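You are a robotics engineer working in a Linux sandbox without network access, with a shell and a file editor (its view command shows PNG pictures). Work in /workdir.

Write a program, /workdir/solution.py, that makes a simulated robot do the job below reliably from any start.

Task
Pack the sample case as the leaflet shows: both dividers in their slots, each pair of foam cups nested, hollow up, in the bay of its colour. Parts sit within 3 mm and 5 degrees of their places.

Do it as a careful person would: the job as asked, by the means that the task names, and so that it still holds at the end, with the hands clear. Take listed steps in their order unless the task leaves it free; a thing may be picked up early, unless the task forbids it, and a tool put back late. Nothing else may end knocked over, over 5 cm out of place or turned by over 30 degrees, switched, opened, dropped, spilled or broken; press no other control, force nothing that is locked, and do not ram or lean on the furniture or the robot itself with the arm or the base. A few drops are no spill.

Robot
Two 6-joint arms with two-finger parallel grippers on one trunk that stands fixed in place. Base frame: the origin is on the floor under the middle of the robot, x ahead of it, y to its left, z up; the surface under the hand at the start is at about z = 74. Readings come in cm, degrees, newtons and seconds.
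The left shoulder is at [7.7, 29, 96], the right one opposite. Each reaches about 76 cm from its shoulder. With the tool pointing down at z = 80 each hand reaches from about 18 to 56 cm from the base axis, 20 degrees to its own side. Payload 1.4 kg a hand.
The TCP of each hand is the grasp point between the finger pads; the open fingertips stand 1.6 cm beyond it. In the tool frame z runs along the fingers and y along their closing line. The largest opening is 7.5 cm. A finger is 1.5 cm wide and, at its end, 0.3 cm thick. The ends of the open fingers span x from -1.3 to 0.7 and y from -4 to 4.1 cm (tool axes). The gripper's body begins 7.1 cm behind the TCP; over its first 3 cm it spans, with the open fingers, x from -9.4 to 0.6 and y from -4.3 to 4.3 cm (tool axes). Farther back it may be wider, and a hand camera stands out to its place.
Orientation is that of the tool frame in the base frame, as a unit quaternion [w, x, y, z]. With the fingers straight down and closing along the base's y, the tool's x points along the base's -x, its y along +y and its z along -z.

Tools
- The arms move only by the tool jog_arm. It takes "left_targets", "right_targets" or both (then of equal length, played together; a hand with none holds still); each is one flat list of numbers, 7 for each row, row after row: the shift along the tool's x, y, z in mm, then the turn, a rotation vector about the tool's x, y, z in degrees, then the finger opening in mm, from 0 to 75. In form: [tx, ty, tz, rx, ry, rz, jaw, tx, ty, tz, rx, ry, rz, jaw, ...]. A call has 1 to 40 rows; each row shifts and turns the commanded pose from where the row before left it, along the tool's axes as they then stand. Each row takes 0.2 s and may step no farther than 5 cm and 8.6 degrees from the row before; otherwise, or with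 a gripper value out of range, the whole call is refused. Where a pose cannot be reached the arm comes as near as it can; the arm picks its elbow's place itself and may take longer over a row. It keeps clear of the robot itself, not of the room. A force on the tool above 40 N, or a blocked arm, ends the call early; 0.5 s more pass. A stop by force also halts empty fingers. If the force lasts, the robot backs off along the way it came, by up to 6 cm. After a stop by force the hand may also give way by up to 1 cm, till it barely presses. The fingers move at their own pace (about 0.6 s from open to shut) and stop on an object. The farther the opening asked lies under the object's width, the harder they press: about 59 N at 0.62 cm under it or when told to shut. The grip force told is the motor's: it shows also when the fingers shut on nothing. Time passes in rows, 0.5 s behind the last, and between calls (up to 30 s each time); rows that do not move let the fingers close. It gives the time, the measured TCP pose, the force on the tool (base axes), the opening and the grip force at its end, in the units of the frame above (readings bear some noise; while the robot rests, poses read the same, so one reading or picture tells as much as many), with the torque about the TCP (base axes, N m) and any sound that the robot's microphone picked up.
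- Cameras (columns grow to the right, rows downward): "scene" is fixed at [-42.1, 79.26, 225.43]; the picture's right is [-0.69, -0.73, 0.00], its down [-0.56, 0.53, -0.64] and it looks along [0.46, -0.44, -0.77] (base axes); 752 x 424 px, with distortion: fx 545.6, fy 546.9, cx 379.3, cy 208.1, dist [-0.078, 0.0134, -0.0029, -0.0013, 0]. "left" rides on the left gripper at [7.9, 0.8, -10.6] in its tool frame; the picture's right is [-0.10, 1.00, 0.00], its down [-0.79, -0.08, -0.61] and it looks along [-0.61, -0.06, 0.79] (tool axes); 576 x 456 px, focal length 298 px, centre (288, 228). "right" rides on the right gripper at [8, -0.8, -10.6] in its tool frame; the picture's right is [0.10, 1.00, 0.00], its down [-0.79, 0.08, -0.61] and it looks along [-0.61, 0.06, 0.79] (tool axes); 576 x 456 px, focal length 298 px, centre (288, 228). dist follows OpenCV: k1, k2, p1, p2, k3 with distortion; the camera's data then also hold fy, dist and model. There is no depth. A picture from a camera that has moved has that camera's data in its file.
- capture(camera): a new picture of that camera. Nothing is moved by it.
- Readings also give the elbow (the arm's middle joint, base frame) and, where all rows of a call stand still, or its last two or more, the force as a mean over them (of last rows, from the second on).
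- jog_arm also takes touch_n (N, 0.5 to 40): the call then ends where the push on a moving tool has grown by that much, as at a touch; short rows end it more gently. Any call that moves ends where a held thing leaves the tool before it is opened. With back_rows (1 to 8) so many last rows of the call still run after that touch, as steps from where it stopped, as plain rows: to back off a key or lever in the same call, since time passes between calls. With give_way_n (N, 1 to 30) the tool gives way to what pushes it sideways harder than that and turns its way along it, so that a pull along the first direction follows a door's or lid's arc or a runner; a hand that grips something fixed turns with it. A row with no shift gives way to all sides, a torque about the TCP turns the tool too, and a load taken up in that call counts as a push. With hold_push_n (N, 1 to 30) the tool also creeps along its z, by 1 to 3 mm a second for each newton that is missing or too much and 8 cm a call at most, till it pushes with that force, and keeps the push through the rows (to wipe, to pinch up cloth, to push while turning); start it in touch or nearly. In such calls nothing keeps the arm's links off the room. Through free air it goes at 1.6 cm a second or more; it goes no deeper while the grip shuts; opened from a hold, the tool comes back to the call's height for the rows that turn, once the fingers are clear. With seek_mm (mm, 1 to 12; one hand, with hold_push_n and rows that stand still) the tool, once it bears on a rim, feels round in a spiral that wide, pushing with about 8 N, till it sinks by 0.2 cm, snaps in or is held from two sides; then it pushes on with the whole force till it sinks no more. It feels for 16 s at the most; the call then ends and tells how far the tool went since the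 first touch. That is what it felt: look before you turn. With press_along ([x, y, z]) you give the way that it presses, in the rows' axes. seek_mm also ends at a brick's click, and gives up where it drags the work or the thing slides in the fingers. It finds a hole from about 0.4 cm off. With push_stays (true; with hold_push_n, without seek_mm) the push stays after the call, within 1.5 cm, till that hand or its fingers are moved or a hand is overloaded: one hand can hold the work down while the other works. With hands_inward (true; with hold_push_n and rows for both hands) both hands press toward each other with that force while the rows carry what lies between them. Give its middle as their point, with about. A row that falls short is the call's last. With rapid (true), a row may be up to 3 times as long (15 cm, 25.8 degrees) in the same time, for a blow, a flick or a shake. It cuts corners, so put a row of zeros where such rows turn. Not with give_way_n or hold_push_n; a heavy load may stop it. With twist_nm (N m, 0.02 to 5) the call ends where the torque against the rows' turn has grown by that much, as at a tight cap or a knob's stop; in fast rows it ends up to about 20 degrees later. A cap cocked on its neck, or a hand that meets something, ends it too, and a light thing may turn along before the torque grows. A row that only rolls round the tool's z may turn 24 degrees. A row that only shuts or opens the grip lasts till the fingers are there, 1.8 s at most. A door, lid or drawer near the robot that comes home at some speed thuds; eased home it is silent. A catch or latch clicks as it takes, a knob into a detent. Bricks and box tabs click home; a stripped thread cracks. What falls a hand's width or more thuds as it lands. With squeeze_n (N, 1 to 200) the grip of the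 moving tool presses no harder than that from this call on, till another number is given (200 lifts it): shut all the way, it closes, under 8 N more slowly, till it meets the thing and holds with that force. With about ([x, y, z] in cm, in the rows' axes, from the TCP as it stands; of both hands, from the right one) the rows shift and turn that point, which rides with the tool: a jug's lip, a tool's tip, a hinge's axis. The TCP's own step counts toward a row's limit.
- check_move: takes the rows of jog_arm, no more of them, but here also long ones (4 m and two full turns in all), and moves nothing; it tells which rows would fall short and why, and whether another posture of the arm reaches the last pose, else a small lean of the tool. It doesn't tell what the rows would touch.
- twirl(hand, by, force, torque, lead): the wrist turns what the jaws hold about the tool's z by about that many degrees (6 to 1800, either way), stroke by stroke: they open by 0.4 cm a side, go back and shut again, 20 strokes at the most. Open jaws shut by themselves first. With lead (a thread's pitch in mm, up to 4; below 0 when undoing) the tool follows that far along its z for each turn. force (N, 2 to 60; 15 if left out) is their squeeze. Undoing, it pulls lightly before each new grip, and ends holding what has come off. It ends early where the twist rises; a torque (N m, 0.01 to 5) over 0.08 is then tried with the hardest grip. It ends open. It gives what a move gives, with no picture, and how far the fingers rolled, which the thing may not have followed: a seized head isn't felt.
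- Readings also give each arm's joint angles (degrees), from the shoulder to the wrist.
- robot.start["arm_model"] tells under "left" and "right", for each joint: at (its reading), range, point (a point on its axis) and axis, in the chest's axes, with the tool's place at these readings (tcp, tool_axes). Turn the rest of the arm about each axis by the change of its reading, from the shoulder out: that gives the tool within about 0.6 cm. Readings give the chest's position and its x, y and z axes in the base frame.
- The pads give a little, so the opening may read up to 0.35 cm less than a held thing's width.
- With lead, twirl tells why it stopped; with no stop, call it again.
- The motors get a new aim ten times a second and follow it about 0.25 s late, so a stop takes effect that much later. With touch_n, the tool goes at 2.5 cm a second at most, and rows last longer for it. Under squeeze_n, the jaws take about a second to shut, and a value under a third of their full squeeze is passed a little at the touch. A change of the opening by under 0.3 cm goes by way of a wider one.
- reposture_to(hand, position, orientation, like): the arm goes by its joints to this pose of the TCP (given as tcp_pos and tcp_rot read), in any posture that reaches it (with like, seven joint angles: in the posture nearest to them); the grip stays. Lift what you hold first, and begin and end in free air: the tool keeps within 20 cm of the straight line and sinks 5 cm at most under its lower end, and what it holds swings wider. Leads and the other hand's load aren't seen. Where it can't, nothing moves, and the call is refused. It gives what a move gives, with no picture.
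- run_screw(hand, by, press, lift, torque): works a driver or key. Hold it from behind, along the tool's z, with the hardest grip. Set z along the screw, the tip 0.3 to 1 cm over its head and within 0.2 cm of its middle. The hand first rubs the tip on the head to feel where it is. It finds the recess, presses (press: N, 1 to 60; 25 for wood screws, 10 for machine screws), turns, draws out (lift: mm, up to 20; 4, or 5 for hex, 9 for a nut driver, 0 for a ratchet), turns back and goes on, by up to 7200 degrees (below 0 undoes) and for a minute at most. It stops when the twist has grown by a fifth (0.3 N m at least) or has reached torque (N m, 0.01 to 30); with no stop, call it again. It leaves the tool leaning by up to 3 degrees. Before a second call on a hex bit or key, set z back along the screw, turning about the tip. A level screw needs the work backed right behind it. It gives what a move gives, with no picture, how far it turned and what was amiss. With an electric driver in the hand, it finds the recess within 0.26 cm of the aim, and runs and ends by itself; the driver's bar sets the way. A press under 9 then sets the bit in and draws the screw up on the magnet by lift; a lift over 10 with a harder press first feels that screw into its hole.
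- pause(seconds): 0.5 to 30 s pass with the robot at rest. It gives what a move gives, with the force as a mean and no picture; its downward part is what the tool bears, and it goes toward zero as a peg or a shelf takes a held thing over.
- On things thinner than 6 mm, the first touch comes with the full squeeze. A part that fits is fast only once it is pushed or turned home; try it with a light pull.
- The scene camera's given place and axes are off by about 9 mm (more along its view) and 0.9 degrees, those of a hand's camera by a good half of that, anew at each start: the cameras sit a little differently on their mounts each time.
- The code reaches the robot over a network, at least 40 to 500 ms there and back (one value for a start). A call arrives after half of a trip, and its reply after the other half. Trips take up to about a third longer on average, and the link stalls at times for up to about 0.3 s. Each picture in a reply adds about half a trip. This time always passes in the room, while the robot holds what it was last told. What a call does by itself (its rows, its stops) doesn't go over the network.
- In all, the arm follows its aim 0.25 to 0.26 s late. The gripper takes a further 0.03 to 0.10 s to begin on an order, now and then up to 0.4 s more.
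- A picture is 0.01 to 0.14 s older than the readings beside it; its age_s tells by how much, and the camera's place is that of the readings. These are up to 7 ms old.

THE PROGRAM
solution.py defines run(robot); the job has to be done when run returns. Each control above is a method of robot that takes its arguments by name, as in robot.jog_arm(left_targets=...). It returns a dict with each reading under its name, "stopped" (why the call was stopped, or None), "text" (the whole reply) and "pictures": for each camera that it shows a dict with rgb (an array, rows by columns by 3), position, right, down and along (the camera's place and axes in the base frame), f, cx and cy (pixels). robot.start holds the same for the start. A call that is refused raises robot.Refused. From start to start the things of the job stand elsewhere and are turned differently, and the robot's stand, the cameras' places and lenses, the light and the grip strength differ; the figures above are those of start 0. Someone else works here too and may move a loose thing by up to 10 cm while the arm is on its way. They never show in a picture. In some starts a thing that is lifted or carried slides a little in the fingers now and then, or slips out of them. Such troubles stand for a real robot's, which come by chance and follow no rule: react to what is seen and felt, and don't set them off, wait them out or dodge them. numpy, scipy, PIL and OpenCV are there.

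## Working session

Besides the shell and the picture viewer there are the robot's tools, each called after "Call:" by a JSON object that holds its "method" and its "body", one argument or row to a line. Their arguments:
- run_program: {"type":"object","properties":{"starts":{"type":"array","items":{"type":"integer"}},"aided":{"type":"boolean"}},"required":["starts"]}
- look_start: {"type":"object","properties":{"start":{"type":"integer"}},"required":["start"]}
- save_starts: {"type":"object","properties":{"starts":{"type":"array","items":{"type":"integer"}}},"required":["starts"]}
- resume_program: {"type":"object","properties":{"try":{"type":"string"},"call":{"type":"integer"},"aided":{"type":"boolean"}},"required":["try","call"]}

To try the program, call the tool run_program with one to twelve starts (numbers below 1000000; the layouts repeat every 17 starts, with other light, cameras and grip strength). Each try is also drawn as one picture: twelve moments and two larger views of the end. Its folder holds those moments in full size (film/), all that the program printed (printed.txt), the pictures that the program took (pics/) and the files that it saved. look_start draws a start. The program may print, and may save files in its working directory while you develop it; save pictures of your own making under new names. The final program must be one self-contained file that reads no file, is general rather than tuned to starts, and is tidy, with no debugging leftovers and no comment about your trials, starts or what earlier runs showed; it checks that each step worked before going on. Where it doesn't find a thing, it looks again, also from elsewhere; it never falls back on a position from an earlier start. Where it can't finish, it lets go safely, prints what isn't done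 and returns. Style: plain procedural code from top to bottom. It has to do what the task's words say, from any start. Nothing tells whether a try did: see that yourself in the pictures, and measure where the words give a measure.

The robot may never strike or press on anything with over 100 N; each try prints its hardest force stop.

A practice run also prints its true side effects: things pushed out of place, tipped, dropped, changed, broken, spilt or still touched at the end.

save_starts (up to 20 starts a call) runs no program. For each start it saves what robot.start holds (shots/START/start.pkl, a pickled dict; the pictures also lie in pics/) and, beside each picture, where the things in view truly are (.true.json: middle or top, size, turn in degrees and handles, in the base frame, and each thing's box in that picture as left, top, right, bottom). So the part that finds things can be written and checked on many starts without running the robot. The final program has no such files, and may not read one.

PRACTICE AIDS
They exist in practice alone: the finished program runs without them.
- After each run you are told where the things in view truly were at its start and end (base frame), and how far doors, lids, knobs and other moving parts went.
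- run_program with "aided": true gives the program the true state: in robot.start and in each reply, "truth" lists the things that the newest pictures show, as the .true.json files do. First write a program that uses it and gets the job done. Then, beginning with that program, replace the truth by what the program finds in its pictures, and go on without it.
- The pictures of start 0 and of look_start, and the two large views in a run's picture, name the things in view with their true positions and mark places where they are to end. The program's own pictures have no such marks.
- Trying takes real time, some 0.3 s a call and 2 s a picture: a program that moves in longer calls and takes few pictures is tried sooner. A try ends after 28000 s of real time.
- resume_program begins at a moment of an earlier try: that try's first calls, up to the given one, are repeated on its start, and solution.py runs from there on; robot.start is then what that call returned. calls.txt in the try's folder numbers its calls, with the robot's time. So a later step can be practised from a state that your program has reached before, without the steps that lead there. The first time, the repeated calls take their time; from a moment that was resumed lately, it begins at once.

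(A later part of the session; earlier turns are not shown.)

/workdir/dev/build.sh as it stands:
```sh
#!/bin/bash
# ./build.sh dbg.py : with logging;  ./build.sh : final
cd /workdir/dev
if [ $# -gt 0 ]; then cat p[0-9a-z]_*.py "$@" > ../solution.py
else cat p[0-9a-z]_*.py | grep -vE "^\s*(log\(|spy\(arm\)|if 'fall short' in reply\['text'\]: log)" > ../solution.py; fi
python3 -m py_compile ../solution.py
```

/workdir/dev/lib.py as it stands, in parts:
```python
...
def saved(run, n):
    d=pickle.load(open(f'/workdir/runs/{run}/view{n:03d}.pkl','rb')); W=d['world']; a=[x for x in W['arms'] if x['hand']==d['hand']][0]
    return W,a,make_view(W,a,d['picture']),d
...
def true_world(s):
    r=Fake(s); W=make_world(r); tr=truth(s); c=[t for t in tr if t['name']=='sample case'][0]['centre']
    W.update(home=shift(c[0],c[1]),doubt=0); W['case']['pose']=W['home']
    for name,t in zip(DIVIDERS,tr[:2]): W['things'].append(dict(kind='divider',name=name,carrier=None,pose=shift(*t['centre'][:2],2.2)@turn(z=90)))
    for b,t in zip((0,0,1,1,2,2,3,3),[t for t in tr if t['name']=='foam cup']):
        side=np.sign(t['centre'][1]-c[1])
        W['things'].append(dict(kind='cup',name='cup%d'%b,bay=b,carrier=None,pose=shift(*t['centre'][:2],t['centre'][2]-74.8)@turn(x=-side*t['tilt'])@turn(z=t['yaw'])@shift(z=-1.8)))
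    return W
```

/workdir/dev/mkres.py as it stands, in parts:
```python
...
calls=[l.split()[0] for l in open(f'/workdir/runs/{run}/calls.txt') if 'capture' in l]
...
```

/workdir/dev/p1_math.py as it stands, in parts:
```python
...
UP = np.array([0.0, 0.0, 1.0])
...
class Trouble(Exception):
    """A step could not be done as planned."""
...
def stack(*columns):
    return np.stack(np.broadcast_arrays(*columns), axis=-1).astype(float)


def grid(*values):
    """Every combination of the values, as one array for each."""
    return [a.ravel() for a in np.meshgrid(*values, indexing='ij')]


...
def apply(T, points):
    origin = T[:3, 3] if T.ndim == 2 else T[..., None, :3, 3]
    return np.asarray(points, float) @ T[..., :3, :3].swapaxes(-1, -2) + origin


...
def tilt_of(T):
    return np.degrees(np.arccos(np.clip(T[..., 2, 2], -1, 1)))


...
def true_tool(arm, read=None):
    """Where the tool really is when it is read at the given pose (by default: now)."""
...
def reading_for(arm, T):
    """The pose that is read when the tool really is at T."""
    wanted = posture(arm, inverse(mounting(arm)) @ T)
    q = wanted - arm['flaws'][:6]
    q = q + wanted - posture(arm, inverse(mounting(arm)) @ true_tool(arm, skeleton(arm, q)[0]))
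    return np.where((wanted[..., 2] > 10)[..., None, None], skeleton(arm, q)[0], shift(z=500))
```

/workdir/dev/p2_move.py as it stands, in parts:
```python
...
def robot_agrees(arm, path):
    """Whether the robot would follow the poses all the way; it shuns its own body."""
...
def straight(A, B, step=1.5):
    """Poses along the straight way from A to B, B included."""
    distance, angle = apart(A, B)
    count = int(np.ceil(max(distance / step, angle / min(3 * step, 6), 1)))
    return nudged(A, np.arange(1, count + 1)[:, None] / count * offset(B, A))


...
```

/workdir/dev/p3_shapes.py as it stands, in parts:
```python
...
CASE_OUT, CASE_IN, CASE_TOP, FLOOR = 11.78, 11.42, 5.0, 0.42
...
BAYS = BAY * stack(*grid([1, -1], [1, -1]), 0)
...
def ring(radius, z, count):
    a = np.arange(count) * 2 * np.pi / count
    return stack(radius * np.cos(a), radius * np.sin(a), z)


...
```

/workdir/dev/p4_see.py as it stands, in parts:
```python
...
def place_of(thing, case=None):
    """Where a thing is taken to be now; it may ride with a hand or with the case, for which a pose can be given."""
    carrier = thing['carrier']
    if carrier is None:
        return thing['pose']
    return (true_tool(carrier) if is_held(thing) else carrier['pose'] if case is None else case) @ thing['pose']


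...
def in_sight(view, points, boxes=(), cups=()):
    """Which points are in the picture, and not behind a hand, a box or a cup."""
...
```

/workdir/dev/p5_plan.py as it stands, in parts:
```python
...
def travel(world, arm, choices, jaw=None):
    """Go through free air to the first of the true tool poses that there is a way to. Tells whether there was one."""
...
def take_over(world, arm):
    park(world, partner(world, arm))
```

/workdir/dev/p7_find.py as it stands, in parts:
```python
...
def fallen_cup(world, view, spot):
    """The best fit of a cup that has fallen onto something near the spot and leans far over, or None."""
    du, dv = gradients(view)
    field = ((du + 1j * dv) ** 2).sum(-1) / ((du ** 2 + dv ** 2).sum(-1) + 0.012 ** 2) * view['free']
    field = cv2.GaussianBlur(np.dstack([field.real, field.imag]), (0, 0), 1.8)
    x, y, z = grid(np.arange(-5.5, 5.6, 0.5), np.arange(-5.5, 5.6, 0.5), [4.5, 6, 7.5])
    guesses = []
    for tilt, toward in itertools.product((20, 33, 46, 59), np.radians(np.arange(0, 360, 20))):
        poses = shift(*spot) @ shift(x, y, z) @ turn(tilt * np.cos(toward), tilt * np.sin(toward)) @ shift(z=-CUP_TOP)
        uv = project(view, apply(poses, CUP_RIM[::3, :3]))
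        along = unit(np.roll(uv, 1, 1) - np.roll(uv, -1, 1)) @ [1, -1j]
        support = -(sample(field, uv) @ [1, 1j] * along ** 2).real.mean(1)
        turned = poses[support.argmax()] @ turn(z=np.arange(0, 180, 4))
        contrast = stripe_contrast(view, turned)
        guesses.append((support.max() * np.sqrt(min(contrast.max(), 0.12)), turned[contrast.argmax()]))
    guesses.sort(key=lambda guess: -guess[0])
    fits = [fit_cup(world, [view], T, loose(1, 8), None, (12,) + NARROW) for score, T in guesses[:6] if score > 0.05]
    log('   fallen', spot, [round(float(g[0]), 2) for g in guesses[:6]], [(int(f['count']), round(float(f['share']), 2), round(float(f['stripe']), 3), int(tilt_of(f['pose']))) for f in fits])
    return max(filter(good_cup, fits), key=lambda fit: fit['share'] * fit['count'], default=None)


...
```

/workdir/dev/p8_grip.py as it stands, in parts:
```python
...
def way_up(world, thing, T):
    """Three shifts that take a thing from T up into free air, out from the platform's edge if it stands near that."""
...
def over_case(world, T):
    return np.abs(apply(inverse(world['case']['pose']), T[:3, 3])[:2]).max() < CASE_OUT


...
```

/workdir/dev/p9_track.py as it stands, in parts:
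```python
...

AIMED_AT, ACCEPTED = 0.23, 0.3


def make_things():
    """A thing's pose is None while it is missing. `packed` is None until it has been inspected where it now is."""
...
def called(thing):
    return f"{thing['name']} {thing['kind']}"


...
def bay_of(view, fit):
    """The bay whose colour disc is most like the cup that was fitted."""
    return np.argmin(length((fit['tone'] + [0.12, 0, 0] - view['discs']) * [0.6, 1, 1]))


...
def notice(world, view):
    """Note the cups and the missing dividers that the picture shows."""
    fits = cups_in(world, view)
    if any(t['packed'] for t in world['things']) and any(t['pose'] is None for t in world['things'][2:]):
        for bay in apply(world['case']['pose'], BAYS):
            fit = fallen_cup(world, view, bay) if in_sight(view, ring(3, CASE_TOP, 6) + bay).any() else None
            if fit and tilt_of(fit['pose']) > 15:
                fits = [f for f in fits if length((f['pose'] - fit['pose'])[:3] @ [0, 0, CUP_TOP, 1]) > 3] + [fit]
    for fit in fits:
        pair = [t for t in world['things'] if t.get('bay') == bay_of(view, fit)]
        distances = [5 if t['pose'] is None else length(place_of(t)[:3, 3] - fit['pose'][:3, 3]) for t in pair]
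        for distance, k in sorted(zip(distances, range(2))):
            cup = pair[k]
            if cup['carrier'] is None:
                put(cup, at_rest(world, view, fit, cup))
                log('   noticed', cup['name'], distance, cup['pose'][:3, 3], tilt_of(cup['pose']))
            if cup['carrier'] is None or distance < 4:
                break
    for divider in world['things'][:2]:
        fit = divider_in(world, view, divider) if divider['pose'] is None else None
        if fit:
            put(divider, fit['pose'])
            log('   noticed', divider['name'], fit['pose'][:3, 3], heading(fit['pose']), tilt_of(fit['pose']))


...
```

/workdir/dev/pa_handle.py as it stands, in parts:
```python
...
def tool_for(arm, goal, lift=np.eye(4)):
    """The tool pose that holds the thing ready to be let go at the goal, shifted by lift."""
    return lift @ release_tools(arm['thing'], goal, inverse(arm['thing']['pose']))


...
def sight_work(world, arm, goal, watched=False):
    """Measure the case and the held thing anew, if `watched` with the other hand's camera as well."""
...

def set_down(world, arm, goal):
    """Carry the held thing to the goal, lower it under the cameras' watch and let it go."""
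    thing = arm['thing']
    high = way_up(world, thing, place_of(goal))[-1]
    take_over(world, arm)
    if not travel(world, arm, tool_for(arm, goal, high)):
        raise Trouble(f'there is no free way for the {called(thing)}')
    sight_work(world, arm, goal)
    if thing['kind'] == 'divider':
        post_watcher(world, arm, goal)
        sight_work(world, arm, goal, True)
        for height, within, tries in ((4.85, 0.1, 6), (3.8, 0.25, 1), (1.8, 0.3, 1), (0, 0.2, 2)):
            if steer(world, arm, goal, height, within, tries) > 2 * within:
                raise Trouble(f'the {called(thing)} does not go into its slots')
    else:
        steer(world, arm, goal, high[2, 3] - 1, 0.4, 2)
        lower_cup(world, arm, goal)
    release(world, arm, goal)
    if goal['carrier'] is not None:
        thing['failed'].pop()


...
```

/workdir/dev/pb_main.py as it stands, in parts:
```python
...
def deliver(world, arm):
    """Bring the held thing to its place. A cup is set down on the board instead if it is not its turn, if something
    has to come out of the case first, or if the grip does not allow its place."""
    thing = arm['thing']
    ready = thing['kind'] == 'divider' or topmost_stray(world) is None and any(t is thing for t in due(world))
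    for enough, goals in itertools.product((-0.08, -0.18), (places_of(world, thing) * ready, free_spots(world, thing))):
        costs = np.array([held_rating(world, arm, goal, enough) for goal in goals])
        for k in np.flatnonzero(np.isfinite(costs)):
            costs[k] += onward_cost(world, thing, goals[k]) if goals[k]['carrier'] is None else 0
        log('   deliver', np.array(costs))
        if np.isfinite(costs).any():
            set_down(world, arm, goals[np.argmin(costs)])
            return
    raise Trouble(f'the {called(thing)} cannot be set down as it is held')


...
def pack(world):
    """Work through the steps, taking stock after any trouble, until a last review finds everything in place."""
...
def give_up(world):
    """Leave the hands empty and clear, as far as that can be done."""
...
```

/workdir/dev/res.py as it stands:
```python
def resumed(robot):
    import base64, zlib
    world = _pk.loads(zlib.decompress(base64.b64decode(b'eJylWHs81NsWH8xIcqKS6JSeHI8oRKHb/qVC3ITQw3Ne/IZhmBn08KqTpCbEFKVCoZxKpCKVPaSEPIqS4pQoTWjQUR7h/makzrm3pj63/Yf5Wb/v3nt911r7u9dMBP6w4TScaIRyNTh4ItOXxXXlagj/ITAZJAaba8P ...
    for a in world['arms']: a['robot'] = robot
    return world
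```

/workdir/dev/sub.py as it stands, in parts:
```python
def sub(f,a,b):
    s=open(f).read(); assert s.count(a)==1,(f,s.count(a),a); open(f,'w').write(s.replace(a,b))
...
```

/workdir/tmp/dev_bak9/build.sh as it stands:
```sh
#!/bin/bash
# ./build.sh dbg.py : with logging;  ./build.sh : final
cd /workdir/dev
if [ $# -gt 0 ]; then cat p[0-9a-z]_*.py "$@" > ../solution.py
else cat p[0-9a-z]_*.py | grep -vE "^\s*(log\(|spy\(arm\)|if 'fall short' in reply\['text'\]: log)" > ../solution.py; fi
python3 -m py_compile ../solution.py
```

View /workdir/tmp/m.png

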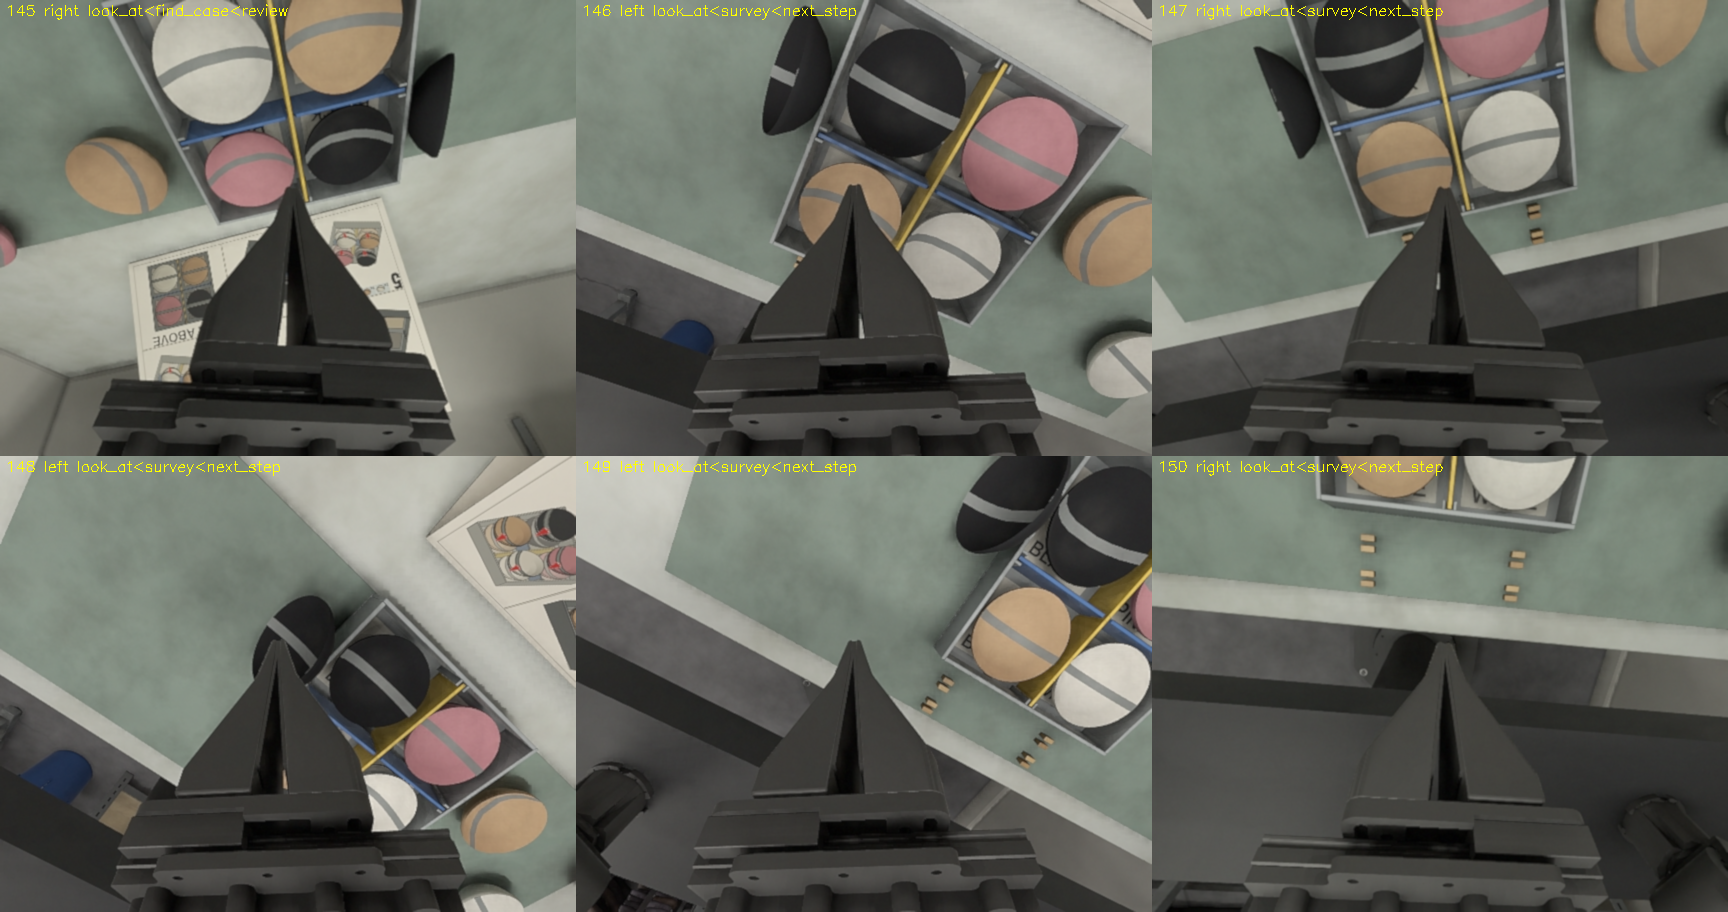

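```bash
cd /workdir/dev; cat > t92.py <<'E'
from lib import *
import lib
src=open('p7_find.py').read().replace('(20, 33, 46, 59)','(20, 33, 46, 59, 72)')
exec(src, lib.__dict__)
lib.log=lambda *a: None
run=sys.argv[1]
for n in map(int,sys.argv[2:]):
    W,a,v,d=saved(run,n)
    x,y=grid([-17,-5.8,5.8,17],[-17,-5.8,5.8,17])
    for s in apply(W['case']['pose'],stack(x,y,0)[np.abs(x*y)<200]):
        if not in_sight(v, ring(3, CASE_TOP, 6) + s).any(): continue
        t=time.time(); f=lib.fallen_cup(W,v,s)
        if f and tilt_of(f['pose'])>15: print(n,s,f['pose'][:3,3],apply(f['pose'],1.8*UP),round(tilt_of(f['pose'])),f['count'],round(f['share'],2),bay_of(v,f),round(time.time()-t,1))
    print(n,[ (t['centre'],t.get('tilt')) for t in d['truth'] if t['name']=='foam cup' and t.get('tilt',0)>10] if d['truth'] else None)
E
time python3 t92.py 028_start153 145 146 147 148 149 151 153 157 159 160
```

```text
145 [([49.0, 9.6, 78.7], 64)]
146 [([49.0, 9.6, 78.7], 64)]
147 [([49.0, 9.6, 78.7], 64)]
148 [52.33 11.87 -0.05] [49.63  7.44  3.42] [49.65  9.06  4.21] 64 97 0.92 0 1.3
148 [([49.0, 9.6, 78.7], 64)]
149 [52.33 11.87 -0.05] [49.23  7.33  4.02] [49.29  8.96  4.8 ] 65 97 0.82 0 1.3
149 [([49.0, 9.6, 78.7], 64)]
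151 [([49.0, 9.6, 78.7], 64)]
153 [([49.0, 9.6, 78.7], 64)]
157 [([49.0, 9.6, 78.7], 64)]
159 [52.33 11.87 -0.05] [49.58  7.51  3.02] [49.61  9.12  3.83] 63 117 0.94 0 1.3
159 [([49.0, 9.6, 78.7], 64)]
160 [52.33 11.87 -0.05] [49.52  7.42  2.95] [49.55  9.02  3.76] 63 110 0.85 0 1.4
160 [([49.0, 9.6, 78.7], 64)]
real	1m21.392s
user	1m18.414s
sys	0m0.924s
```

```bash
cd /workdir/dev; cat sub.py; cp -r /workdir/dev/p*.py /tmp/ 2>/dev/null; mkdir -p ../tmp/dev_bak10; cp p*.py ../tmp/dev_bak10/; sed -i "s/.replace('(20, 33, 46, 59)','(20, 33, 46, 59, 72)')//" t92.py; time python3 t92.py 028_start153 148 149 159 160 161 162 163 164 165; cat p3_shapes.py
```

```text
def sub(f,a,b):
    s=open(f).read(); assert s.count(a)==1,(f,s.count(a),a); open(f,'w').write(s.replace(a,b))
def cut(f,a,b,new):
    s=open(f).read(); i=s.index(a); j=s.index(b,i+1) if b else len(s); open(f,'w').write(s[:i]+new+s[j:])
148 [52.33 11.87 -0.05] [49.6   7.42  3.24] [49.63  9.04  4.03] 64 96 0.91 0 1.0
148 [([49.0, 9.6, 78.7], 64)]
149 [52.33 11.87 -0.05] [49.4   7.22  3.32] [49.43  8.84  4.11] 64 112 0.93 0 1.2
149 [([49.0, 9.6, 78.7], 64)]
159 [52.33 11.87 -0.05] [49.58  7.51  3.02] [49.61  9.12  3.83] 63 117 0.94 0 1.2
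159 [([49.0, 9.6, 78.7], 64)]
160 [52.33 11.87 -0.05] [49.52  7.42  2.95] [49.55  9.02  3.76] 63 110 0.85 0 1.1
160 [([49.0, 9.6, 78.7], 64)]
161 [([49.0, 9.6, 78.7], 64)]
162 [([49.0, 9.6, 78.7], 64)]
163 [ 51.89 -22.13  -0.14] [ 48.34 -24.93   1.  ] [ 47.74 -25.04   2.7 ] 20 73 0.73 2 1.1
163 [([49.0, 9.6, 78.7], 64)]
164 [52.33 11.87 -0.05] [49.3   7.26  3.09] [49.34  8.88  3.88] 64 150 0.9 0 1.0
164 [([49.0, 9.6, 78.7], 64)]
165 [([49.0, 9.6, 78.7], 64)]


# ---------------------------------------------------------------- shapes
# The case's frame lies under its middle, x pointing away from the robot. A cup's lies under its foot, x along the
# stripe. A divider's lies at its middle, x along it and z upward as it is packed.

CASE_OUT, CASE_IN, CASE_TOP, FLOOR = 11.78, 11.42, 5.0, 0.42
BAY, CARD, DISC, DISC_SHIFT = 5.79, 4.5, 3.07, 1.09
BAYS = BAY * stack(*grid([1, -1], [1, -1]), 0)
BAY_NAMES = ('black', 'pink', 'beige', 'white')
WALLS = [(turn(z=90 * k) @ shift(11.6, 0, 2.5), np.array([0.2, CASE_OUT, 2.5])) for k in range(4)]
RIBS = [(turn(z=90 * k) @ shift(11, 0, 2.4), np.array([0.4, 0.6, 2.4])) for k in range(4)]
PLATE = np.array([11.25, 0.15, 2.2])
CUP_OUTSIDE = np.array([[1.06, -0.06], [2.79, 0.65], [3.99, 1.67], [4.83, 2.9], [5.0, 3.69]])
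CUP_INSIDE = np.array([[0.0, 0.6], [1.43, 0.65], [2.7, 1.17], [3.9, 2.12], [4.87, 3.47]])
CUP_RADIUS, CUP_TOP = CUP_OUTSIDE[-1]
CUP_BALL, STRIPE, NESTED = 5.42, 0.5, 0.64
# Sections of a finger: z, its two edges in x, and its inner and outer face beyond the jaws' opening.
FINGER = np.array([[1.58, -0.47, 0.62, 0.0, 0.27], [-1.09, -2.95, 0.62, 0.09, 0.75], [-3.5, -5.8, 0.62, 0.2, 1.77],
                   [-4.7, -9.7, 0.62, 0.25, 2.25], [-6.0, -9.9, 0.62, 0.3, 2.4]])
TIP, WIDE = FINGER[0, 0], 7.5


def ring(radius, z, count):
    a = np.arange(count) * 2 * np.pi / count
    return stack(radius * np.cos(a), radius * np.sin(a), z)


def corners(half):
    return stack(*grid([-1, 1], [-1, 1], [-1, 1])) * half


def edge(a, b, side, step=0.5):
    """Samples of a straight edge as rows of point, direction, and the way to its marked (bright or inner) side."""
    a, b = np.asarray(a, float), np.asarray(b, float)
    n = max(1, int(length(b - a) / step))
    t = (np.arange(n)[:, None] + 0.5) / n
    return np.c_[a + t * (b - a), np.tile(unit(b - a), (n, 1)), np.tile(side, (n, 1))]


def moved_edges(T, edges):
    R = T[:3, :3]
    return np.c_[apply(T, edges[:, :3]), edges[:, 3:6] @ R.T, edges[:, 6:9] @ R.T]


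def fourfold(edges):
    return np.vstack([moved_edges(turn(z=90 * k), edges) for k in range(4)])


def circle(radius, z, count, side):
    """Samples of a level circle like those of edge(), marked outward (1) or inward (-1)."""
    out = ring(1, 0, count)
    return np.c_[radius * out + z * UP, np.cross(UP, out), side * out]


def floor_edges():
    """The borders of the four cards in the case and of the colour discs on them."""
    card = fourfold(edge([CARD, -4.2, 0], [CARD, 4.2, 0], [-1, 0, 0]))
    disc = moved_edges(shift(DISC_SHIFT), circle(DISC, 0, 32, 1))
    return np.vstack([moved_edges(shift(x, y, FLOOR + 0.04), np.vstack([card, disc])) for x, y, _ in BAYS])


def finger_section(z, width, side):
    """The four corners of a finger's cross-section at tool height z."""
    x0, x1, inner, outer = [np.interp(-z, -FINGER[:, 0], FINGER[:, k]) for k in range(1, 5)]
    return np.array([[x, side * (width / 2 + y), z] for x in (x0, x1) for y in (inner, outer)])


def finger_edges():
    """The outline of the wide open fingers as their own camera sees it."""
    edges = []
    for side in (-1, 1):
        tip, kink, root = [finger_section(z, WIDE, side) for z in FINGER[:3, 0]]
        edges += [edge(root[3], kink[3], [0, -side, 0], 0.35), edge(kink[3], tip[3], [0, -side, 0], 0.2),
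                  edge(tip[3], (tip[2] + tip[3]) / 2, -UP, 0.02), edge(tip[2], tip[0], [0, side, 0], 0.25),
                  edge(tip[0], kink[0], [0, side, 0], 0.3)]
    return np.vstack(edges)


FLOOR_EDGES, FINGER_EDGES = floor_edges(), finger_edges()
OUTER_RIM = fourfold(edge([CASE_OUT, -11.3, CASE_TOP], [CASE_OUT, 11.3, CASE_TOP], [-1, 0, 0]))
INNER_RIM = fourfold(edge([CASE_IN, -11, CASE_TOP], [CASE_IN, 11, CASE_TOP], [1, 0, 0]))
CUP_RIM = circle(CUP_RADIUS, CUP_TOP, 80, -1)
CUP_HULL = np.vstack([ring(r, z, int(7 * r) * 2) for r, z in CUP_OUTSIDE])
SKIN = {'cup': np.vstack([ring(r, z, int(5 * r)) for r, z in CUP_OUTSIDE[[0, 2, 4]]]),
        'divider': stack(*grid(np.linspace(-1, 1, 24), [0], [-1, 0, 1])) * PLATE}
real	1m5.775s
user	1m4.775s
sys	0m0.835s
```

```bash
cd /workdir/dev; cat > /tmp/ed.py <<'E'
from sub import *
sub('p9_track.py', """AIMED_AT, ACCEPTED = 0.23, 0.3
""", """AIMED_AT, ACCEPTED = 0.23, 0.3
# Where a falling cup may come to lean, from the case: in a bay, or against the outside of a wall.
LEANING_SPOTS = np.vstack([BAYS, BAYS * [3, 1, 0], BAYS * [1, 3, 0]])
""")
sub('p9_track.py', """        for bay in apply(world['case']['pose'], BAYS):
            fit = fallen_cup(world, view, bay) if in_sight(view, ring(3, CASE_TOP, 6) + bay).any() else None
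            if fit and tilt_of(fit['pose']) > 15:
""", """        for spot in apply(world['case']['pose'], LEANING_SPOTS):
            fit = fallen_cup(world, view, spot) if in_sight(view, ring(3, CASE_TOP, 6) + spot).any() else None
            if fit and tilt_of(fit['pose']) > (15 if over_case(world, fit['pose']) else 35):
""")
sub('pa_handle.py', '''def set_down(world, arm, goal):
    """Carry the held thing to the goal, lower it under the cameras' watch and let it go."""
    thing = arm['thing']
    high = way_up(world, thing, place_of(goal))[-1]
    take_over(world, arm)
    if not travel(world, arm, tool_for(arm, goal, high)):
        raise Trouble(f'there is no free way for the {called(thing)}')
    sight_work(world, arm, goal)
''', '''def carry(world, arm, goal):
    """Take the held thing through free air to above the goal. Tells whether there is a way there and on down."""
    take_over(world, arm)
    return (travel(world, arm, tool_for(arm, goal, way_up(world, arm['thing'], place_of(goal))[-1]))
            and robot_agrees(arm, reading_for(arm, straight(true_tool(arm), tool_for(arm, goal)))))


def set_down(world, arm, goal):
    """Lower the held thing to the goal under the cameras' watch and let it go."""
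    thing = arm['thing']
    high = way_up(world, thing, place_of(goal))[-1]
    sight_work(world, arm, goal)
''')
sub('pb_main.py', """        if np.isfinite(costs).any():
            set_down(world, arm, goals[np.argmin(costs)])
            return
""", """        for k in np.argsort(costs)[:np.isfinite(costs).sum()]:
            if carry(world, arm, goals[k]):
                set_down(world, arm, goals[k])
                return
""")
E
PYTHONPATH=. python3 /tmp/ed.py; ./build.sh dbg.py; grep -n "capture" ../runs/028_start146/calls.txt | sed -n 66,70p;  grep -n "capture" ../runs/028_start153/calls.txt | sed -n 144,147p; cat res.py mkres.py
```

```text
216:216 333.1 s capture
223:223 340.6 s capture
226:226 353.6 s capture
231:231 366.7 s capture
233:233 368.5 s capture
559:559 971.6 s capture
562:562 974.1 s capture
564:564 976.2 s capture
566:566 979.1 s capture

def resumed(robot):
    import base64, zlib
    world = _pk.loads(zlib.decompress(base64.b64decode(b'eJylWHs81NsWH8xIcqKS6JSeHI8oRKHb/qVC3ITQw3Ne/IZhmBn08KqTpCbEFKVCoZxKpCKVPaSEPIqS4pQoTWjQUR7h/makzrm3pj63/Yf5Wb/v3nt911r7u9dMBP6w4TScaIRyNTh4ItOXxXXlagj/ITAZJAaba8PBo0Q/CpeDp1M92dgHi0ahcq0lOHgSkUXlcpT8An39t+u6kxlMqq5vIJ1NIzKZxO1cjpw7k0pm+LHYzEAym5vA5RBESC5ngh9lDJLAtcZFcldLkLhRXHuuhrWEtVQkF5XjECjs7f5U4RRJz+Xc6H1jb6U4Eiu4NjY2VqPYEP2xxrG5pOjVymMElJFbfRousZIrkaUGwmGIcLHXGA0qkYxy0YkcaRaZSCcysXXR6f9cGVX533VXyyQlEqdn4XAIdy+G4hDoND8fFhedhE4Weo0q/N1nZcyLs4drdBI9TRDqRpXQe8bGSIARIft94uxPXgQzaSy2mNmlm1sb9Y9O4eGQ+YeGE0Lgxs6pv46mLeGNzfakE4O/tve0sdlJrvMfU4rKG4BfUHmhS0stWJjtaPb2YAV8QI9t2B2uwFNb2JcX3DMM9ab+Wnn7BY5X6axVkvviIYwzMtwTsSgXrO772MEsLwb9p1fMWneyCWyreVZB822GU6KmPm+JrAMnUvS7r+e+Bl5SuhZJ+Aqow/kQ2zW/FhRXOqumWtbB8twHqfLkZqgx0erRtuEr0PGKRbbxYD4QeY/HMkD5ivN4a/xekfsRS011J19Z2wU11ZQ8ni7OgK8X8E7aFjSCAtXIDrsCE6SY4bCwn3QAMqVrGp7wBcBHZXDFvPBLYCzxs5H6vFVeEQ2N0NznaHWK0kUQr+VwcsiwC1q27FDMjjJEcGJH95ibUt7EYK7FuBHLGI3CRrkWoLrAriNStYBDYKM0Py/ReaDSKdinNJ3mS2N/LS3S1pJjzDwclKrWGadSeef5+lfvhJOQtUYvDJVxTrzr5bMr2sNdP3mmi2wZWna77zcKcq7IK1k7zp7nuCqJUs/YgiyNNncaGHXk3Qu6liWNc0LUdlXCA+GuvKdhSxF2hOtYceFZVOLXautLgD92PzNuqy6A8pJ3txrp8uHCQgV6WEQr7DZ2ypcumoOgnntOBDQKwKbSVG+ZI3lQ/Znie8jKhh53ruLPD7wCqotYWlPfqYOLt+3ZRkmt8HGgtPzxf/PBvvrHB+jOarwfCrC0P5HpQxVfCfnd1X6V5zuhXOvV69PRJviofF8yqkn/lOllSJxkqMFfXk3wZXqbxOPzneC5ajjtT5oXsBeVijnSbmkG3WoDYNtseQvae1uQV/dUtmNUANP9/yXb0Gr0Y5VAoNBY5K/lFW8t9SmvmV3kesKdUfAhr2tfcf4heL7snOvG2AuQMilD3W4bHpFa+yqa4P4UVAwp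Hv546yrIGEjlu1HwCElzw7Ui3UqQM9QxHE+tBbW/9Oc/DSMgkfoNA6FtTnDTJHby0RgiFPoRiKkwirdBCZiG0bxQLMMTRPKEynxbRsalEGN72n/4X7y/SyE6G52Dzl8ts6tOgzz0dhSIdA397duL7dhsUyblZYIoNt5NGzExRmII0jAnbUzRUN1vz2tybH4/eArTslnrhjfy/YHGhXi2d8qYlqGG31axFwYVs8+EtcNZ8k0ziyXbwKIeXbdHTY+gwh/Z/uXkYbjwd98IS0EfiL9+fkPvtnSweVilCFMxINtSlR6+KBdaGgLyhRsZ0MOqTFXR+Sa0T+I6DBi0Qy0nOxdzch3ImSWbnMhvB+oSJvvV5j6B9ImZt+bGPwTXfkm9vLGdD9rNijNrlZphfYxFfMq5NnBXq9V0j2W6KBnoCnFla+toGrTYrgsmHJsiOSmhEfSa12pFvUwBQvlSJSxDig+eikWiGsEKy9J9Txy6wM62bmJ8TDKcIwScNOflXbgx696cdLj/0szYmXLRcMnSzdsmDwhgp52wrn+sbNHVn8ULXfPlca0Nam6DWogTqYfzXWUIESSedvOpD4MpVKQyv1/uPiY6hpYT3ulGfBEpTkByXxgmUj1bKVcaY+x58hnJVuoBW5CQ3Uf2qGGitieUtvPJqCOiEJETlI+JVHf4hmjLTyKF2oiL387auy5HswrAHt1rD+yX8uFRu8NOjttbYfWuwEtdhLnItnOLPV5i+jTlw035pEN5YP/hO2k2hGzAa9XKtD7zBvJlyy3nTDACmbGapj5xrdDt4ODW0/Z88FyQ0XfQ6Mf0CXVEd6Mu4g69TtSy/T0kHKKQ+cwEd24HuN3aHrO3JQ3S05Su6t3DI9VUuQ7G8maQI+HpcZJfCNRs4uM7SvBI5KlH2lvUa8CeyxIud93vA/mHRotquwhIQ8JARENvIpAgbFE7vi5a5EUglYMnCxurUKzV8mdgD+LiphRuWjI0KgAumnX4dRs8QM4k9af7M/UBPlkWXXLNDDEtUdNr2+ABe+V7eIMYrqzkjOvrXFsw6ddWwlwNJWTQhb43bI8+rPxw+Lj5ZVt4viq6bgTDebyxitmRFgV+JG4sjrToZvzcOOJ9aMJ+cQKFFoS1ikyMhx/RF+sU8SR6IEbnmA1nAhlrAGnYK+wypRPF9kVlXmnKK5WMkGevNX5zujoD2Z1e3qKrMw8Zv1HIwhslGuvOiNux9ayxe5uNrczCnkTymY5moJkc6e1UOp0RjO0tLphROfHXav0dwAhJxw0LAiQs7n7cvBsWhcgKOL2yBsi6pUPOwuDYegZFC3H6Hvevb8yfAabxdLOyVGYg4caUNVr5M6DpDYrG/Txe0fH1VcOjGF4t7vVLParkjx3iszZolg2aE43mWuPQS+MsOFLkQH8uxoRAomOUuRwpEtY/YwixhCqCbhQoMgUw4PQJ6/6CMth/+virOi9lqG/XbrN5lglSiDdgYnYgh+87I8SFLHeyCtq1BDpHGvz+pGMRb/Oc/EdmYRPgTpz7Hze36EGZrRmdQkLOC2prKMPV8CcIoTfQTPQmWvQ9Cgq5sXNZw3GgLK/d9tmIAJYbersmp8mC0vdVk+f5rUFqmtbYYXYwg7dNQohraYnsKa2QhGc+1KQ7s4yRtpvDccObJUFZlVN7SLcsiELfjwgpXNrFTywc+mkK2BHFvhVwMR4S4nkMxsbdcp8ogPdLqBXN2jVwzfBBa9KQNtSUfdcWQFyOqLcFvMHswN/sUJUQV5/KxGl7yUBbh9oTya/XIBX9U13IZzThxZJF5NAgFYhoLn4n5PGsM7rK0fDcT6ei6vsUbArW9mkPYM33fYH3rlfpYO86Q4qp4hRA97A2Ci1eiwxmrU/E7JBgzv1LiHNL3zlveEARHHj4rBoXvJLHazwo8DBUgGFmv4wMn5kOG6wWio5He1tqamVZ3k+ngkCi0ryowlxIiifSrt2zqWvyDYCnxpzOqBbASGJi2SkjeRhnbzSqd8AEeZ2jnY7ZwXudhPVCXDBcsaDYVBp8XGTfkhRsjFy1Zcw7d0ESBh5cMaJ5XQEGNMaJaqr7rUXhq0bGD4mmuFw0fZ+C09tw/yWnyqHOgQXH5bYK4OP7rLuDtWrgqJ9xhn7DGsSTr5KC2cHRya+PCHHLrui8MH2qAp+Su0MSEH0e4+MRdZmJ88Axyqt6ufL5IOn0uz4hBY4avzDdv/7ncxGM0tiiXEiJJ5LtPXoiQLkRfrgoT+xldMHFf84rrdo7FXboATUzGUtEPiWQhNlBU/qQCFdT2unuf+Ft0faXJLW71NXIRLlbhW4vu4oe0DId+AemwnT5Y6JcyP/JN8s6VPrTuej4PoXe9faxB0/w4YxN7SWdOq2Q1PRKoOw+F6L7d8/UPWSIxJwquIXZ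ge2FswkiXLn62RLvkZUtz696dyut4mW7GWfFlqrCN1N8AldNmwSVph0ZElLo4TgQo4vz/k8KWBuBMnzFdw9QK+xjG7ZTf53VRr0K9uedmsmPHr8oNEM+2eE4bvy9Eek6N6JlOvLfvoyKhuA7Hv/Tc46MP53I9mQwfcW6ahAVnOSNLT2zLHFIlbnvc4He8gl5E3Knd9wOxnF/2yf1Tafzym+5gLPdqh57+ewPBRn7XsgIJLG//EYQqPsfAxyntg==')))
    for a in world['arms']: a['robot'] = robot
    return world
# mkres.py run viewN -> res.py with the embedded world; prints the call number
import sys,pickle,base64,zlib
run,n=sys.argv[1],int(sys.argv[2])
d=pickle.load(open(f'/workdir/runs/{run}/view{n:03d}.pkl','rb')); W=d['world']; W.pop('truth',None)
calls=[l.split()[0] for l in open(f'/workdir/runs/{run}/calls.txt') if 'capture' in l]
import glob
first=int(sorted(glob.glob(f'/workdir/runs/{run}/view*.pkl'))[0][-7:-4])
total=len(glob.glob(f'/workdir/runs/{run}/view*.pkl'))
print('call',calls[n-first+len(calls)-total],d['who'])
open('res.py','w').write(f'''
def resumed(robot):
    import base64, zlib
    world = _pk.loads(zlib.decompress(base64.b64decode({base64.b64encode(zlib.compress(pickle.dumps(W)))!r})))
    for a in world['arms']: a['robot'] = robot
    return world
''')
```

```bash
cd /workdir/dev; tail -n 30 x8.py; grep -l resumed x*.py
```

```text
def run(robot):
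    world = resumed(robot)
    old = jog
    def traced(arm, path=(), jaw=None, rest=0, **o):
        poses = np.array([arm['read'], *path])
        rows = offset(inverse(poses[:-1]) @ poses[1:], np.eye(4)) * [10, 10, 10, 1, 1, 1]
        rows = np.c_[rows, np.full(len(rows), arm['jaw'])]
        t=_time.time()
        r = robot.check_move(**{arm['hand'] + '_targets': rows[:40].ravel().tolist()})
        print(arm['hand'], len(rows), _time.time()-t, {k: v for k, v in r.items() if k != 'pictures'})
        s = old(arm, path, jaw, rest, **o)
        print('goal', poses[-1][:3, 3], posture(arm, poses[-1]), 'miss', offset(arm['read'], poses[-1]))
        return s
    globals()['jog'] = traced
    spots = apply(world['home'], [(x, y, 2) for x, y in [(-16, 0), (-8, 24)]])
    for spot in spots:
        try:
            look_at(world, spot, (40, 30, 20), (34, 30))
        except Trouble as t:
            print(t)
x7.py
x8.py
```

```bash
cd /workdir/dev; cat > x9.py <<'E'

def run(robot):
    world = resumed(robot)
    try:
        pack(world)
        print('The case is packed.')
    except (Trouble, robot.Refused) as trouble:
        give_up(world)
        print('Stopped', trouble)
E
python3 mkres.py 028_start146 68; ./build.sh dbg.py res.py x9.py
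```

```text
call 266 look_at<find_case<review
```

```bash
cd /workdir/dev; python3 - <<'E'
import re
s=open('mkres.py').read()
s=s.replace("print('call',calls[n-first+len(calls)-total],d['who'])","spies=sum(int(f[-7:-4])<=n for f in glob.glob(f'/workdir/runs/{run}/spy*.pkl'))\nprint('call',calls[n+spies],d['who'],len(calls),total,len(glob.glob(f'/workdir/runs/{run}/spy*.pkl')))")
open('mkres.py','w').write(s)
E
python3 mkres.py 028_start146 68; sed -n 225,250p ../runs/028_start146/calls.txt; ./build.sh dbg.py res.py x9.py
```

```text
call 254 look_at<find_case<review 77 73 4
225 353.5 s jog_arm
226 353.6 s capture
227 359.2 s check_move
228 364.0 s jog_arm
229 364.2 s check_move
230 366.6 s jog_arm
231 366.7 s capture
232 368.4 s jog_arm
233 368.5 s capture
234 370.0 s jog_arm
235 371.0 s jog_arm
236 372.0 s jog_arm
237 373.1 s jog_arm
238 374.1 s jog_arm
239 376.1 s jog_arm
240 377.0 s jog_arm
241 377.8 s jog_arm
242 379.7 s jog_arm
243 380.7 s jog_arm
244 380.8 s capture
245 392.8 s check_move
246 392.9 s check_move
247 393.1 s check_move
248 394.1 s jog_arm
249 395.2 s jog_arm
250 395.5 s check_move
```

Call:
{"method": "resume_program", "body": {
  "try": "028_start146",
  "call": 254,
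  "aided": true
}}

```text
start 146: the program ran to its end; ended at 740 s after 279 calls; force stops 0; side effects: none; picture: runs/029_start146/film.png
truly, at the start (base frame, cm): slotted divider middle [26.2, -9.5, 77.0], turned -90.0 degrees; slotted divider middle [22.7, -9.5, 77.0], turned -90.0 degrees; foam cup middle [44.0, 10.5, 76.6], turned -90.0 degrees; foam cup middle [35.7, -30.6, 76.6], turned -110.0 degrees; foam cup middle [44.6, -49.5, 76.6], turned 12.0 degrees; foam cup middle [26.9, 30.7, 76.6], turned 43.0 degrees; foam cup middle [49.3, -31.3, 76.6], turned 6.0 degrees; foam cup middle [27.5, 11.3, 76.6], turned -151.0 degrees; foam cup middle [46.3, 24.0, 76.6], turned 47.0 degrees; foam cup middle [29.4, -53.5, 76.4], turned -103.0 degrees; sample case middle [41.0, -9.5, 77.3], turned -90.0 degrees; sample case board middle [37.0, -9.5, 75.1], turned -90.0 degrees; sample case leaflet middle [71.3, -9.1, 87.3], turned -74.0 degrees
truly, at the end (base frame, cm): slotted divider middle [41.0, -9.5, 77.4], turned -90.0 degrees; slotted divider middle [40.9, -9.6, 77.4], turned -180.0 degrees; foam cup middle [46.8, -3.7, 77.0], turned -90.0 degrees; foam cup middle [46.8, -3.7, 77.6], turned -90.0 degrees; foam cup middle [46.8, -15.4, 77.7], turned 90.0 degrees; foam cup middle [46.7, -15.3, 77.0], turned 90.0 degrees; foam cup middle [35.2, -3.7, 77.0], turned 91.0 degrees; foam cup middle [35.2, -3.7, 77.6], turned -89.0 degrees; foam cup middle [35.2, -15.4, 77.6], turned 90.0 degrees; foam cup middle [35.2, -15.4, 77.0], turned 90.0 degrees; sample case middle [41.0, -9.5, 77.3], turned -90.0 degrees; sample case board middle [37.0, -9.5, 75.1], turned -90.0 degrees; sample case leaflet middle [71.3, -9.1, 87.3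], turned -74.0 degrees
The case is packed.
```

```bash
cd /workdir/dev; grep -n "CHECK\|deliver \[\|TROUBLE\|^move" ../runs/029_start146/log.txt | cut -c1-220; python3 mkres.py 028_start153 145; ./build.sh dbg.py res.py x9.py
```

```text
1:   deliver [inf inf]
2:   deliver [1.71 2.29 1.2   inf  inf  inf 1.49 3.83  inf 2.64 1.78  inf  inf  inf  inf  inf  inf  inf  inf  inf  inf  inf  inf  inf]
3:   CHECK left hand would fall short: row 6, 7 (row 6: the arm would meet the robot's body; short by 1.9 cm and 4.0 degrees; no clear posture reaches the last p [ 36.17 -10.25 134.25  52.11 -29.3    8.35]
4:   CHECK left hand would fall short: row 6, 7 (row 6: the arm would meet the robot's body; short by 1.6 cm and 4.0 degrees; no clear posture reaches the last p [ 36.17 -10.25 134.25  52.11 -29.3    8.35]
5:   CHECK left hand would fall short: row 6, 7 (row 6: the arm would meet the robot's body; short by 2.3 cm and 5.0 degrees; no clear posture reaches the last p [ 36.17 -10.25 134.25  52.11 -29.3    8.35]
18:move pink cup left 0.85 2.0
26:   deliver [0.8 inf]
55:move beige cup right 1.18 2.0
63:   deliver [0.77  inf]
84:move white cup right 0.99 2.0
92:   deliver [ inf 0.38]
113:move black cup right 0.0 2.0
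121:   deliver [ 0. inf]
142:move pink cup right 0.74 2.0
150:   deliver [0.3 inf]
171:move beige cup left 0.0 2.0
179:   deliver [ 0. inf]
200:move white cup left 0.0 2.0
208:   deliver [ 0. inf]
call 604 look_at<find_case<review 301 293 8
```

Call:
{"method": "resume_program", "body": {
  "try": "028_start153",
  "call": 604,
  "aided": true
}}

```text
start 153: the program ran to its end; ended at 1289 s after 169 calls; force stops 0; side effects: none; picture: runs/030_start153/film.png
truly, at the start (base frame, cm): slotted divider middle [31.2, -4.5, 77.0], turned -90.0 degrees; slotted divider middle [27.7, -4.5, 77.0], turned -90.0 degrees; foam cup middle [49.1, 20.0, 76.6], turned 113.0 degrees; foam cup middle [33.1, -23.6, 76.6], turned 96.0 degrees; foam cup middle [52.4, -46.6, 76.6], turned -177.0 degrees; foam cup middle [34.4, 39.7, 76.3], turned 89.0 degrees; foam cup middle [49.0, -24.5, 76.6], turned 4.0 degrees; foam cup middle [28.3, 22.9, 76.6], turned -103.0 degrees; foam cup middle [52.3, 36.9, 76.6], turned -85.0 degrees; foam cup middle [32.1, -38.7, 76.6], turned -110.0 degrees; sample case board middle [42.0, -4.5, 75.1], turned -90.0 degrees; sample case middle [46.0, -4.5, 77.3], turned -90.0 degrees
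truly, at the end (base frame, cm): slotted divider middle [45.9, -4.5, 77.4], turned -90.0 degrees; slotted divider middle [45.9, -4.5, 77.4], turned -180.0 degrees; foam cup middle [51.8, 1.3, 77.0], turned 90.0 degrees; foam cup middle [51.8, 1.5, 77.7], turned 90.0 degrees; foam cup middle [51.8, -10.2, 77.6], turned -90.0 degrees; foam cup middle [51.8, -10.2, 77.0], turned -90.0 degrees; foam cup middle [40.2, 1.2, 77.6], turned 90.0 degrees; foam cup middle [40.1, 1.2, 77.0], turned -91.0 degrees; foam cup middle [40.3, -10.2, 77.0], turned -90.0 degrees; foam cup middle [40.3, -10.2, 77.6], turned -90.0 degrees; sample case middle [46.0, -4.5, 77.3], turned -90.0 degrees; sample case board middle [42.0, -4.5, 75.1], turned -90.0 degrees; sample case leaflet middle [75.1, -13.5, 87.3], turned -87.0 degrees
The case is packed.
```

```bash
cd /workdir/dev; grep -n "CHECK\|deliver \[\|TROUBLE\|^move\|noticed black" ../runs/030_start153/log.txt | cut -c1-200; cat drop.py dropstop.py; cat t90.py; grep -h DROPPED ../runs/027*/log.txt
```

```text
33:   noticed black 5 [49.66  7.4   3.5 ] 62.2
34:move black cup left 1.94 2.0
42:   deliver [1.74  inf]
63:move pink cup right 0.13 2.0
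71:   deliver [0.91  inf]
92:move beige cup right 0.32 2.0
100:   deliver [ 0. inf]
121:move white cup right 0.0 2.0
129:   deliver [ 0. inf]


# practice only: let a divider fall once, somewhere on its way
_DROP = dict(done=False, gone=0.0)
_play = play
def play(arm, poses, **options):
    thing = arm['thing']
    if 'at' not in _DROP:
        rng = np.random.default_rng(int(arm['robot'].start['pictures']['scene']['rgb'].sum()))
        _DROP.update(at=rng.uniform(6, 28), name=['blue', 'yellow'][rng.integers(2)])
    if _DROP['done'] or thing is None or thing['name'] != _DROP['name']:
        return _play(arm, poses, **options)
    gone = _DROP['gone'] + np.cumsum(apart(poses[1:], poses[:-1])[0])
    if gone[-1] < _DROP['at']:
        _DROP['gone'] = gone[-1]
        return _play(arm, poses, **options)
    k = int(np.argmax(gone >= _DROP['at'])) + 1
    rows = rows_for(arm, np.concatenate([poses[:k + 1], poses[[k] * 7]]))
    rows[k - 1:k + 2, 6] = 7
    reply = arm['robot'].jog_arm(**{arm['hand'] + '_targets': rows[-40:].ravel().tolist()})
    arm.update(read=read_pose(reply, arm['hand']), width=reply[arm['hand'] + '_gripper_width'])
    _DROP['done'] = True
    log('DROPPED', thing['name'], _DROP['at'], place_of(thing)[:3, 3], heading(place_of(thing)))
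    return 'the held thing left the tool'
_next_step = next_step
def next_step(world):
    if _DROP['done']:
        survey(world, [t for t in world['things'][:2]])
        raise SystemExit
    return _next_step(world)
_run = run
def run(robot):
    try:
        _run(robot)
    except SystemExit:
        pass
from lib import *
import re
ims=[]
for r in sorted(glob.glob('../runs/%s_*'%sys.argv[1])):
    L=open(r+'/log.txt').read().split('\n'); i=[k for k,l in enumerate(L) if l.startswith('DROPPED')][0]
    n=int([re.match(r'\[view (\d+)\]',l)[1] for l in L[i:] if l.startswith('[view')][0])
    last=len(glob.glob(r+'/view*.pkl'))-1
    W,a,v,d=saved(r[8:],n)
    print(r[8:],L[i],n,last,[ (t['centre'],t['yaw'],t['tilt']) for t in d['truth'] if 'divider' in t['name']],[l.strip() for l in L[i:] if re.search('noticed (blue|yellow)',l)])
    im=np.ascontiguousarray(d['picture']['rgb'][:340,:,::-1]); im=cv2.resize(im,None,fx=.7,fy=.7,interpolation=cv2.INTER_AREA); cv2.putText(im,r[-3:],(5,20),0,.7,(0,255,0),2); ims.append(im)
while len(ims)%4: ims.append(0*ims[0])
cv2.imwrite('../tmp/m.png',np.vstack([np.hstack(ims[k:k+4]) for k in range(0,len(ims),4)]))
DROPPED yellow 20.5 [37.88  5.52 14.87] 144.58
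DROPPED yellow 8.76 [21.51  5.41  8.13] 90.45
DROPPED blue 22.65 [35.57  5.23 14.74] 89.55
DROPPED blue 13.26 [32.25  0.54 14.88] 89.82
DROPPED blue 13.93 [33.12 -5.91 14.72] 89.69
DROPPED yellow 10.48 [22.83 -9.35 13.02] 90.03
DROPPED blue 15.07 [29.1  10.5  14.84] 90.55
DROPPED yellow 18.32 [41.03 10.33 14.86] 131.58
DROPPED yellow 10.56 [28.47  5.31 12.79] 90.06
DROPPED yellow 23.47 [23.65 12.92 15.04] 113.03
DROPPED blue 14.07 [26.16  0.17 15.09] 90.42
DROPPED blue 17.17 [33.03  5.82 14.82] 90.16
```

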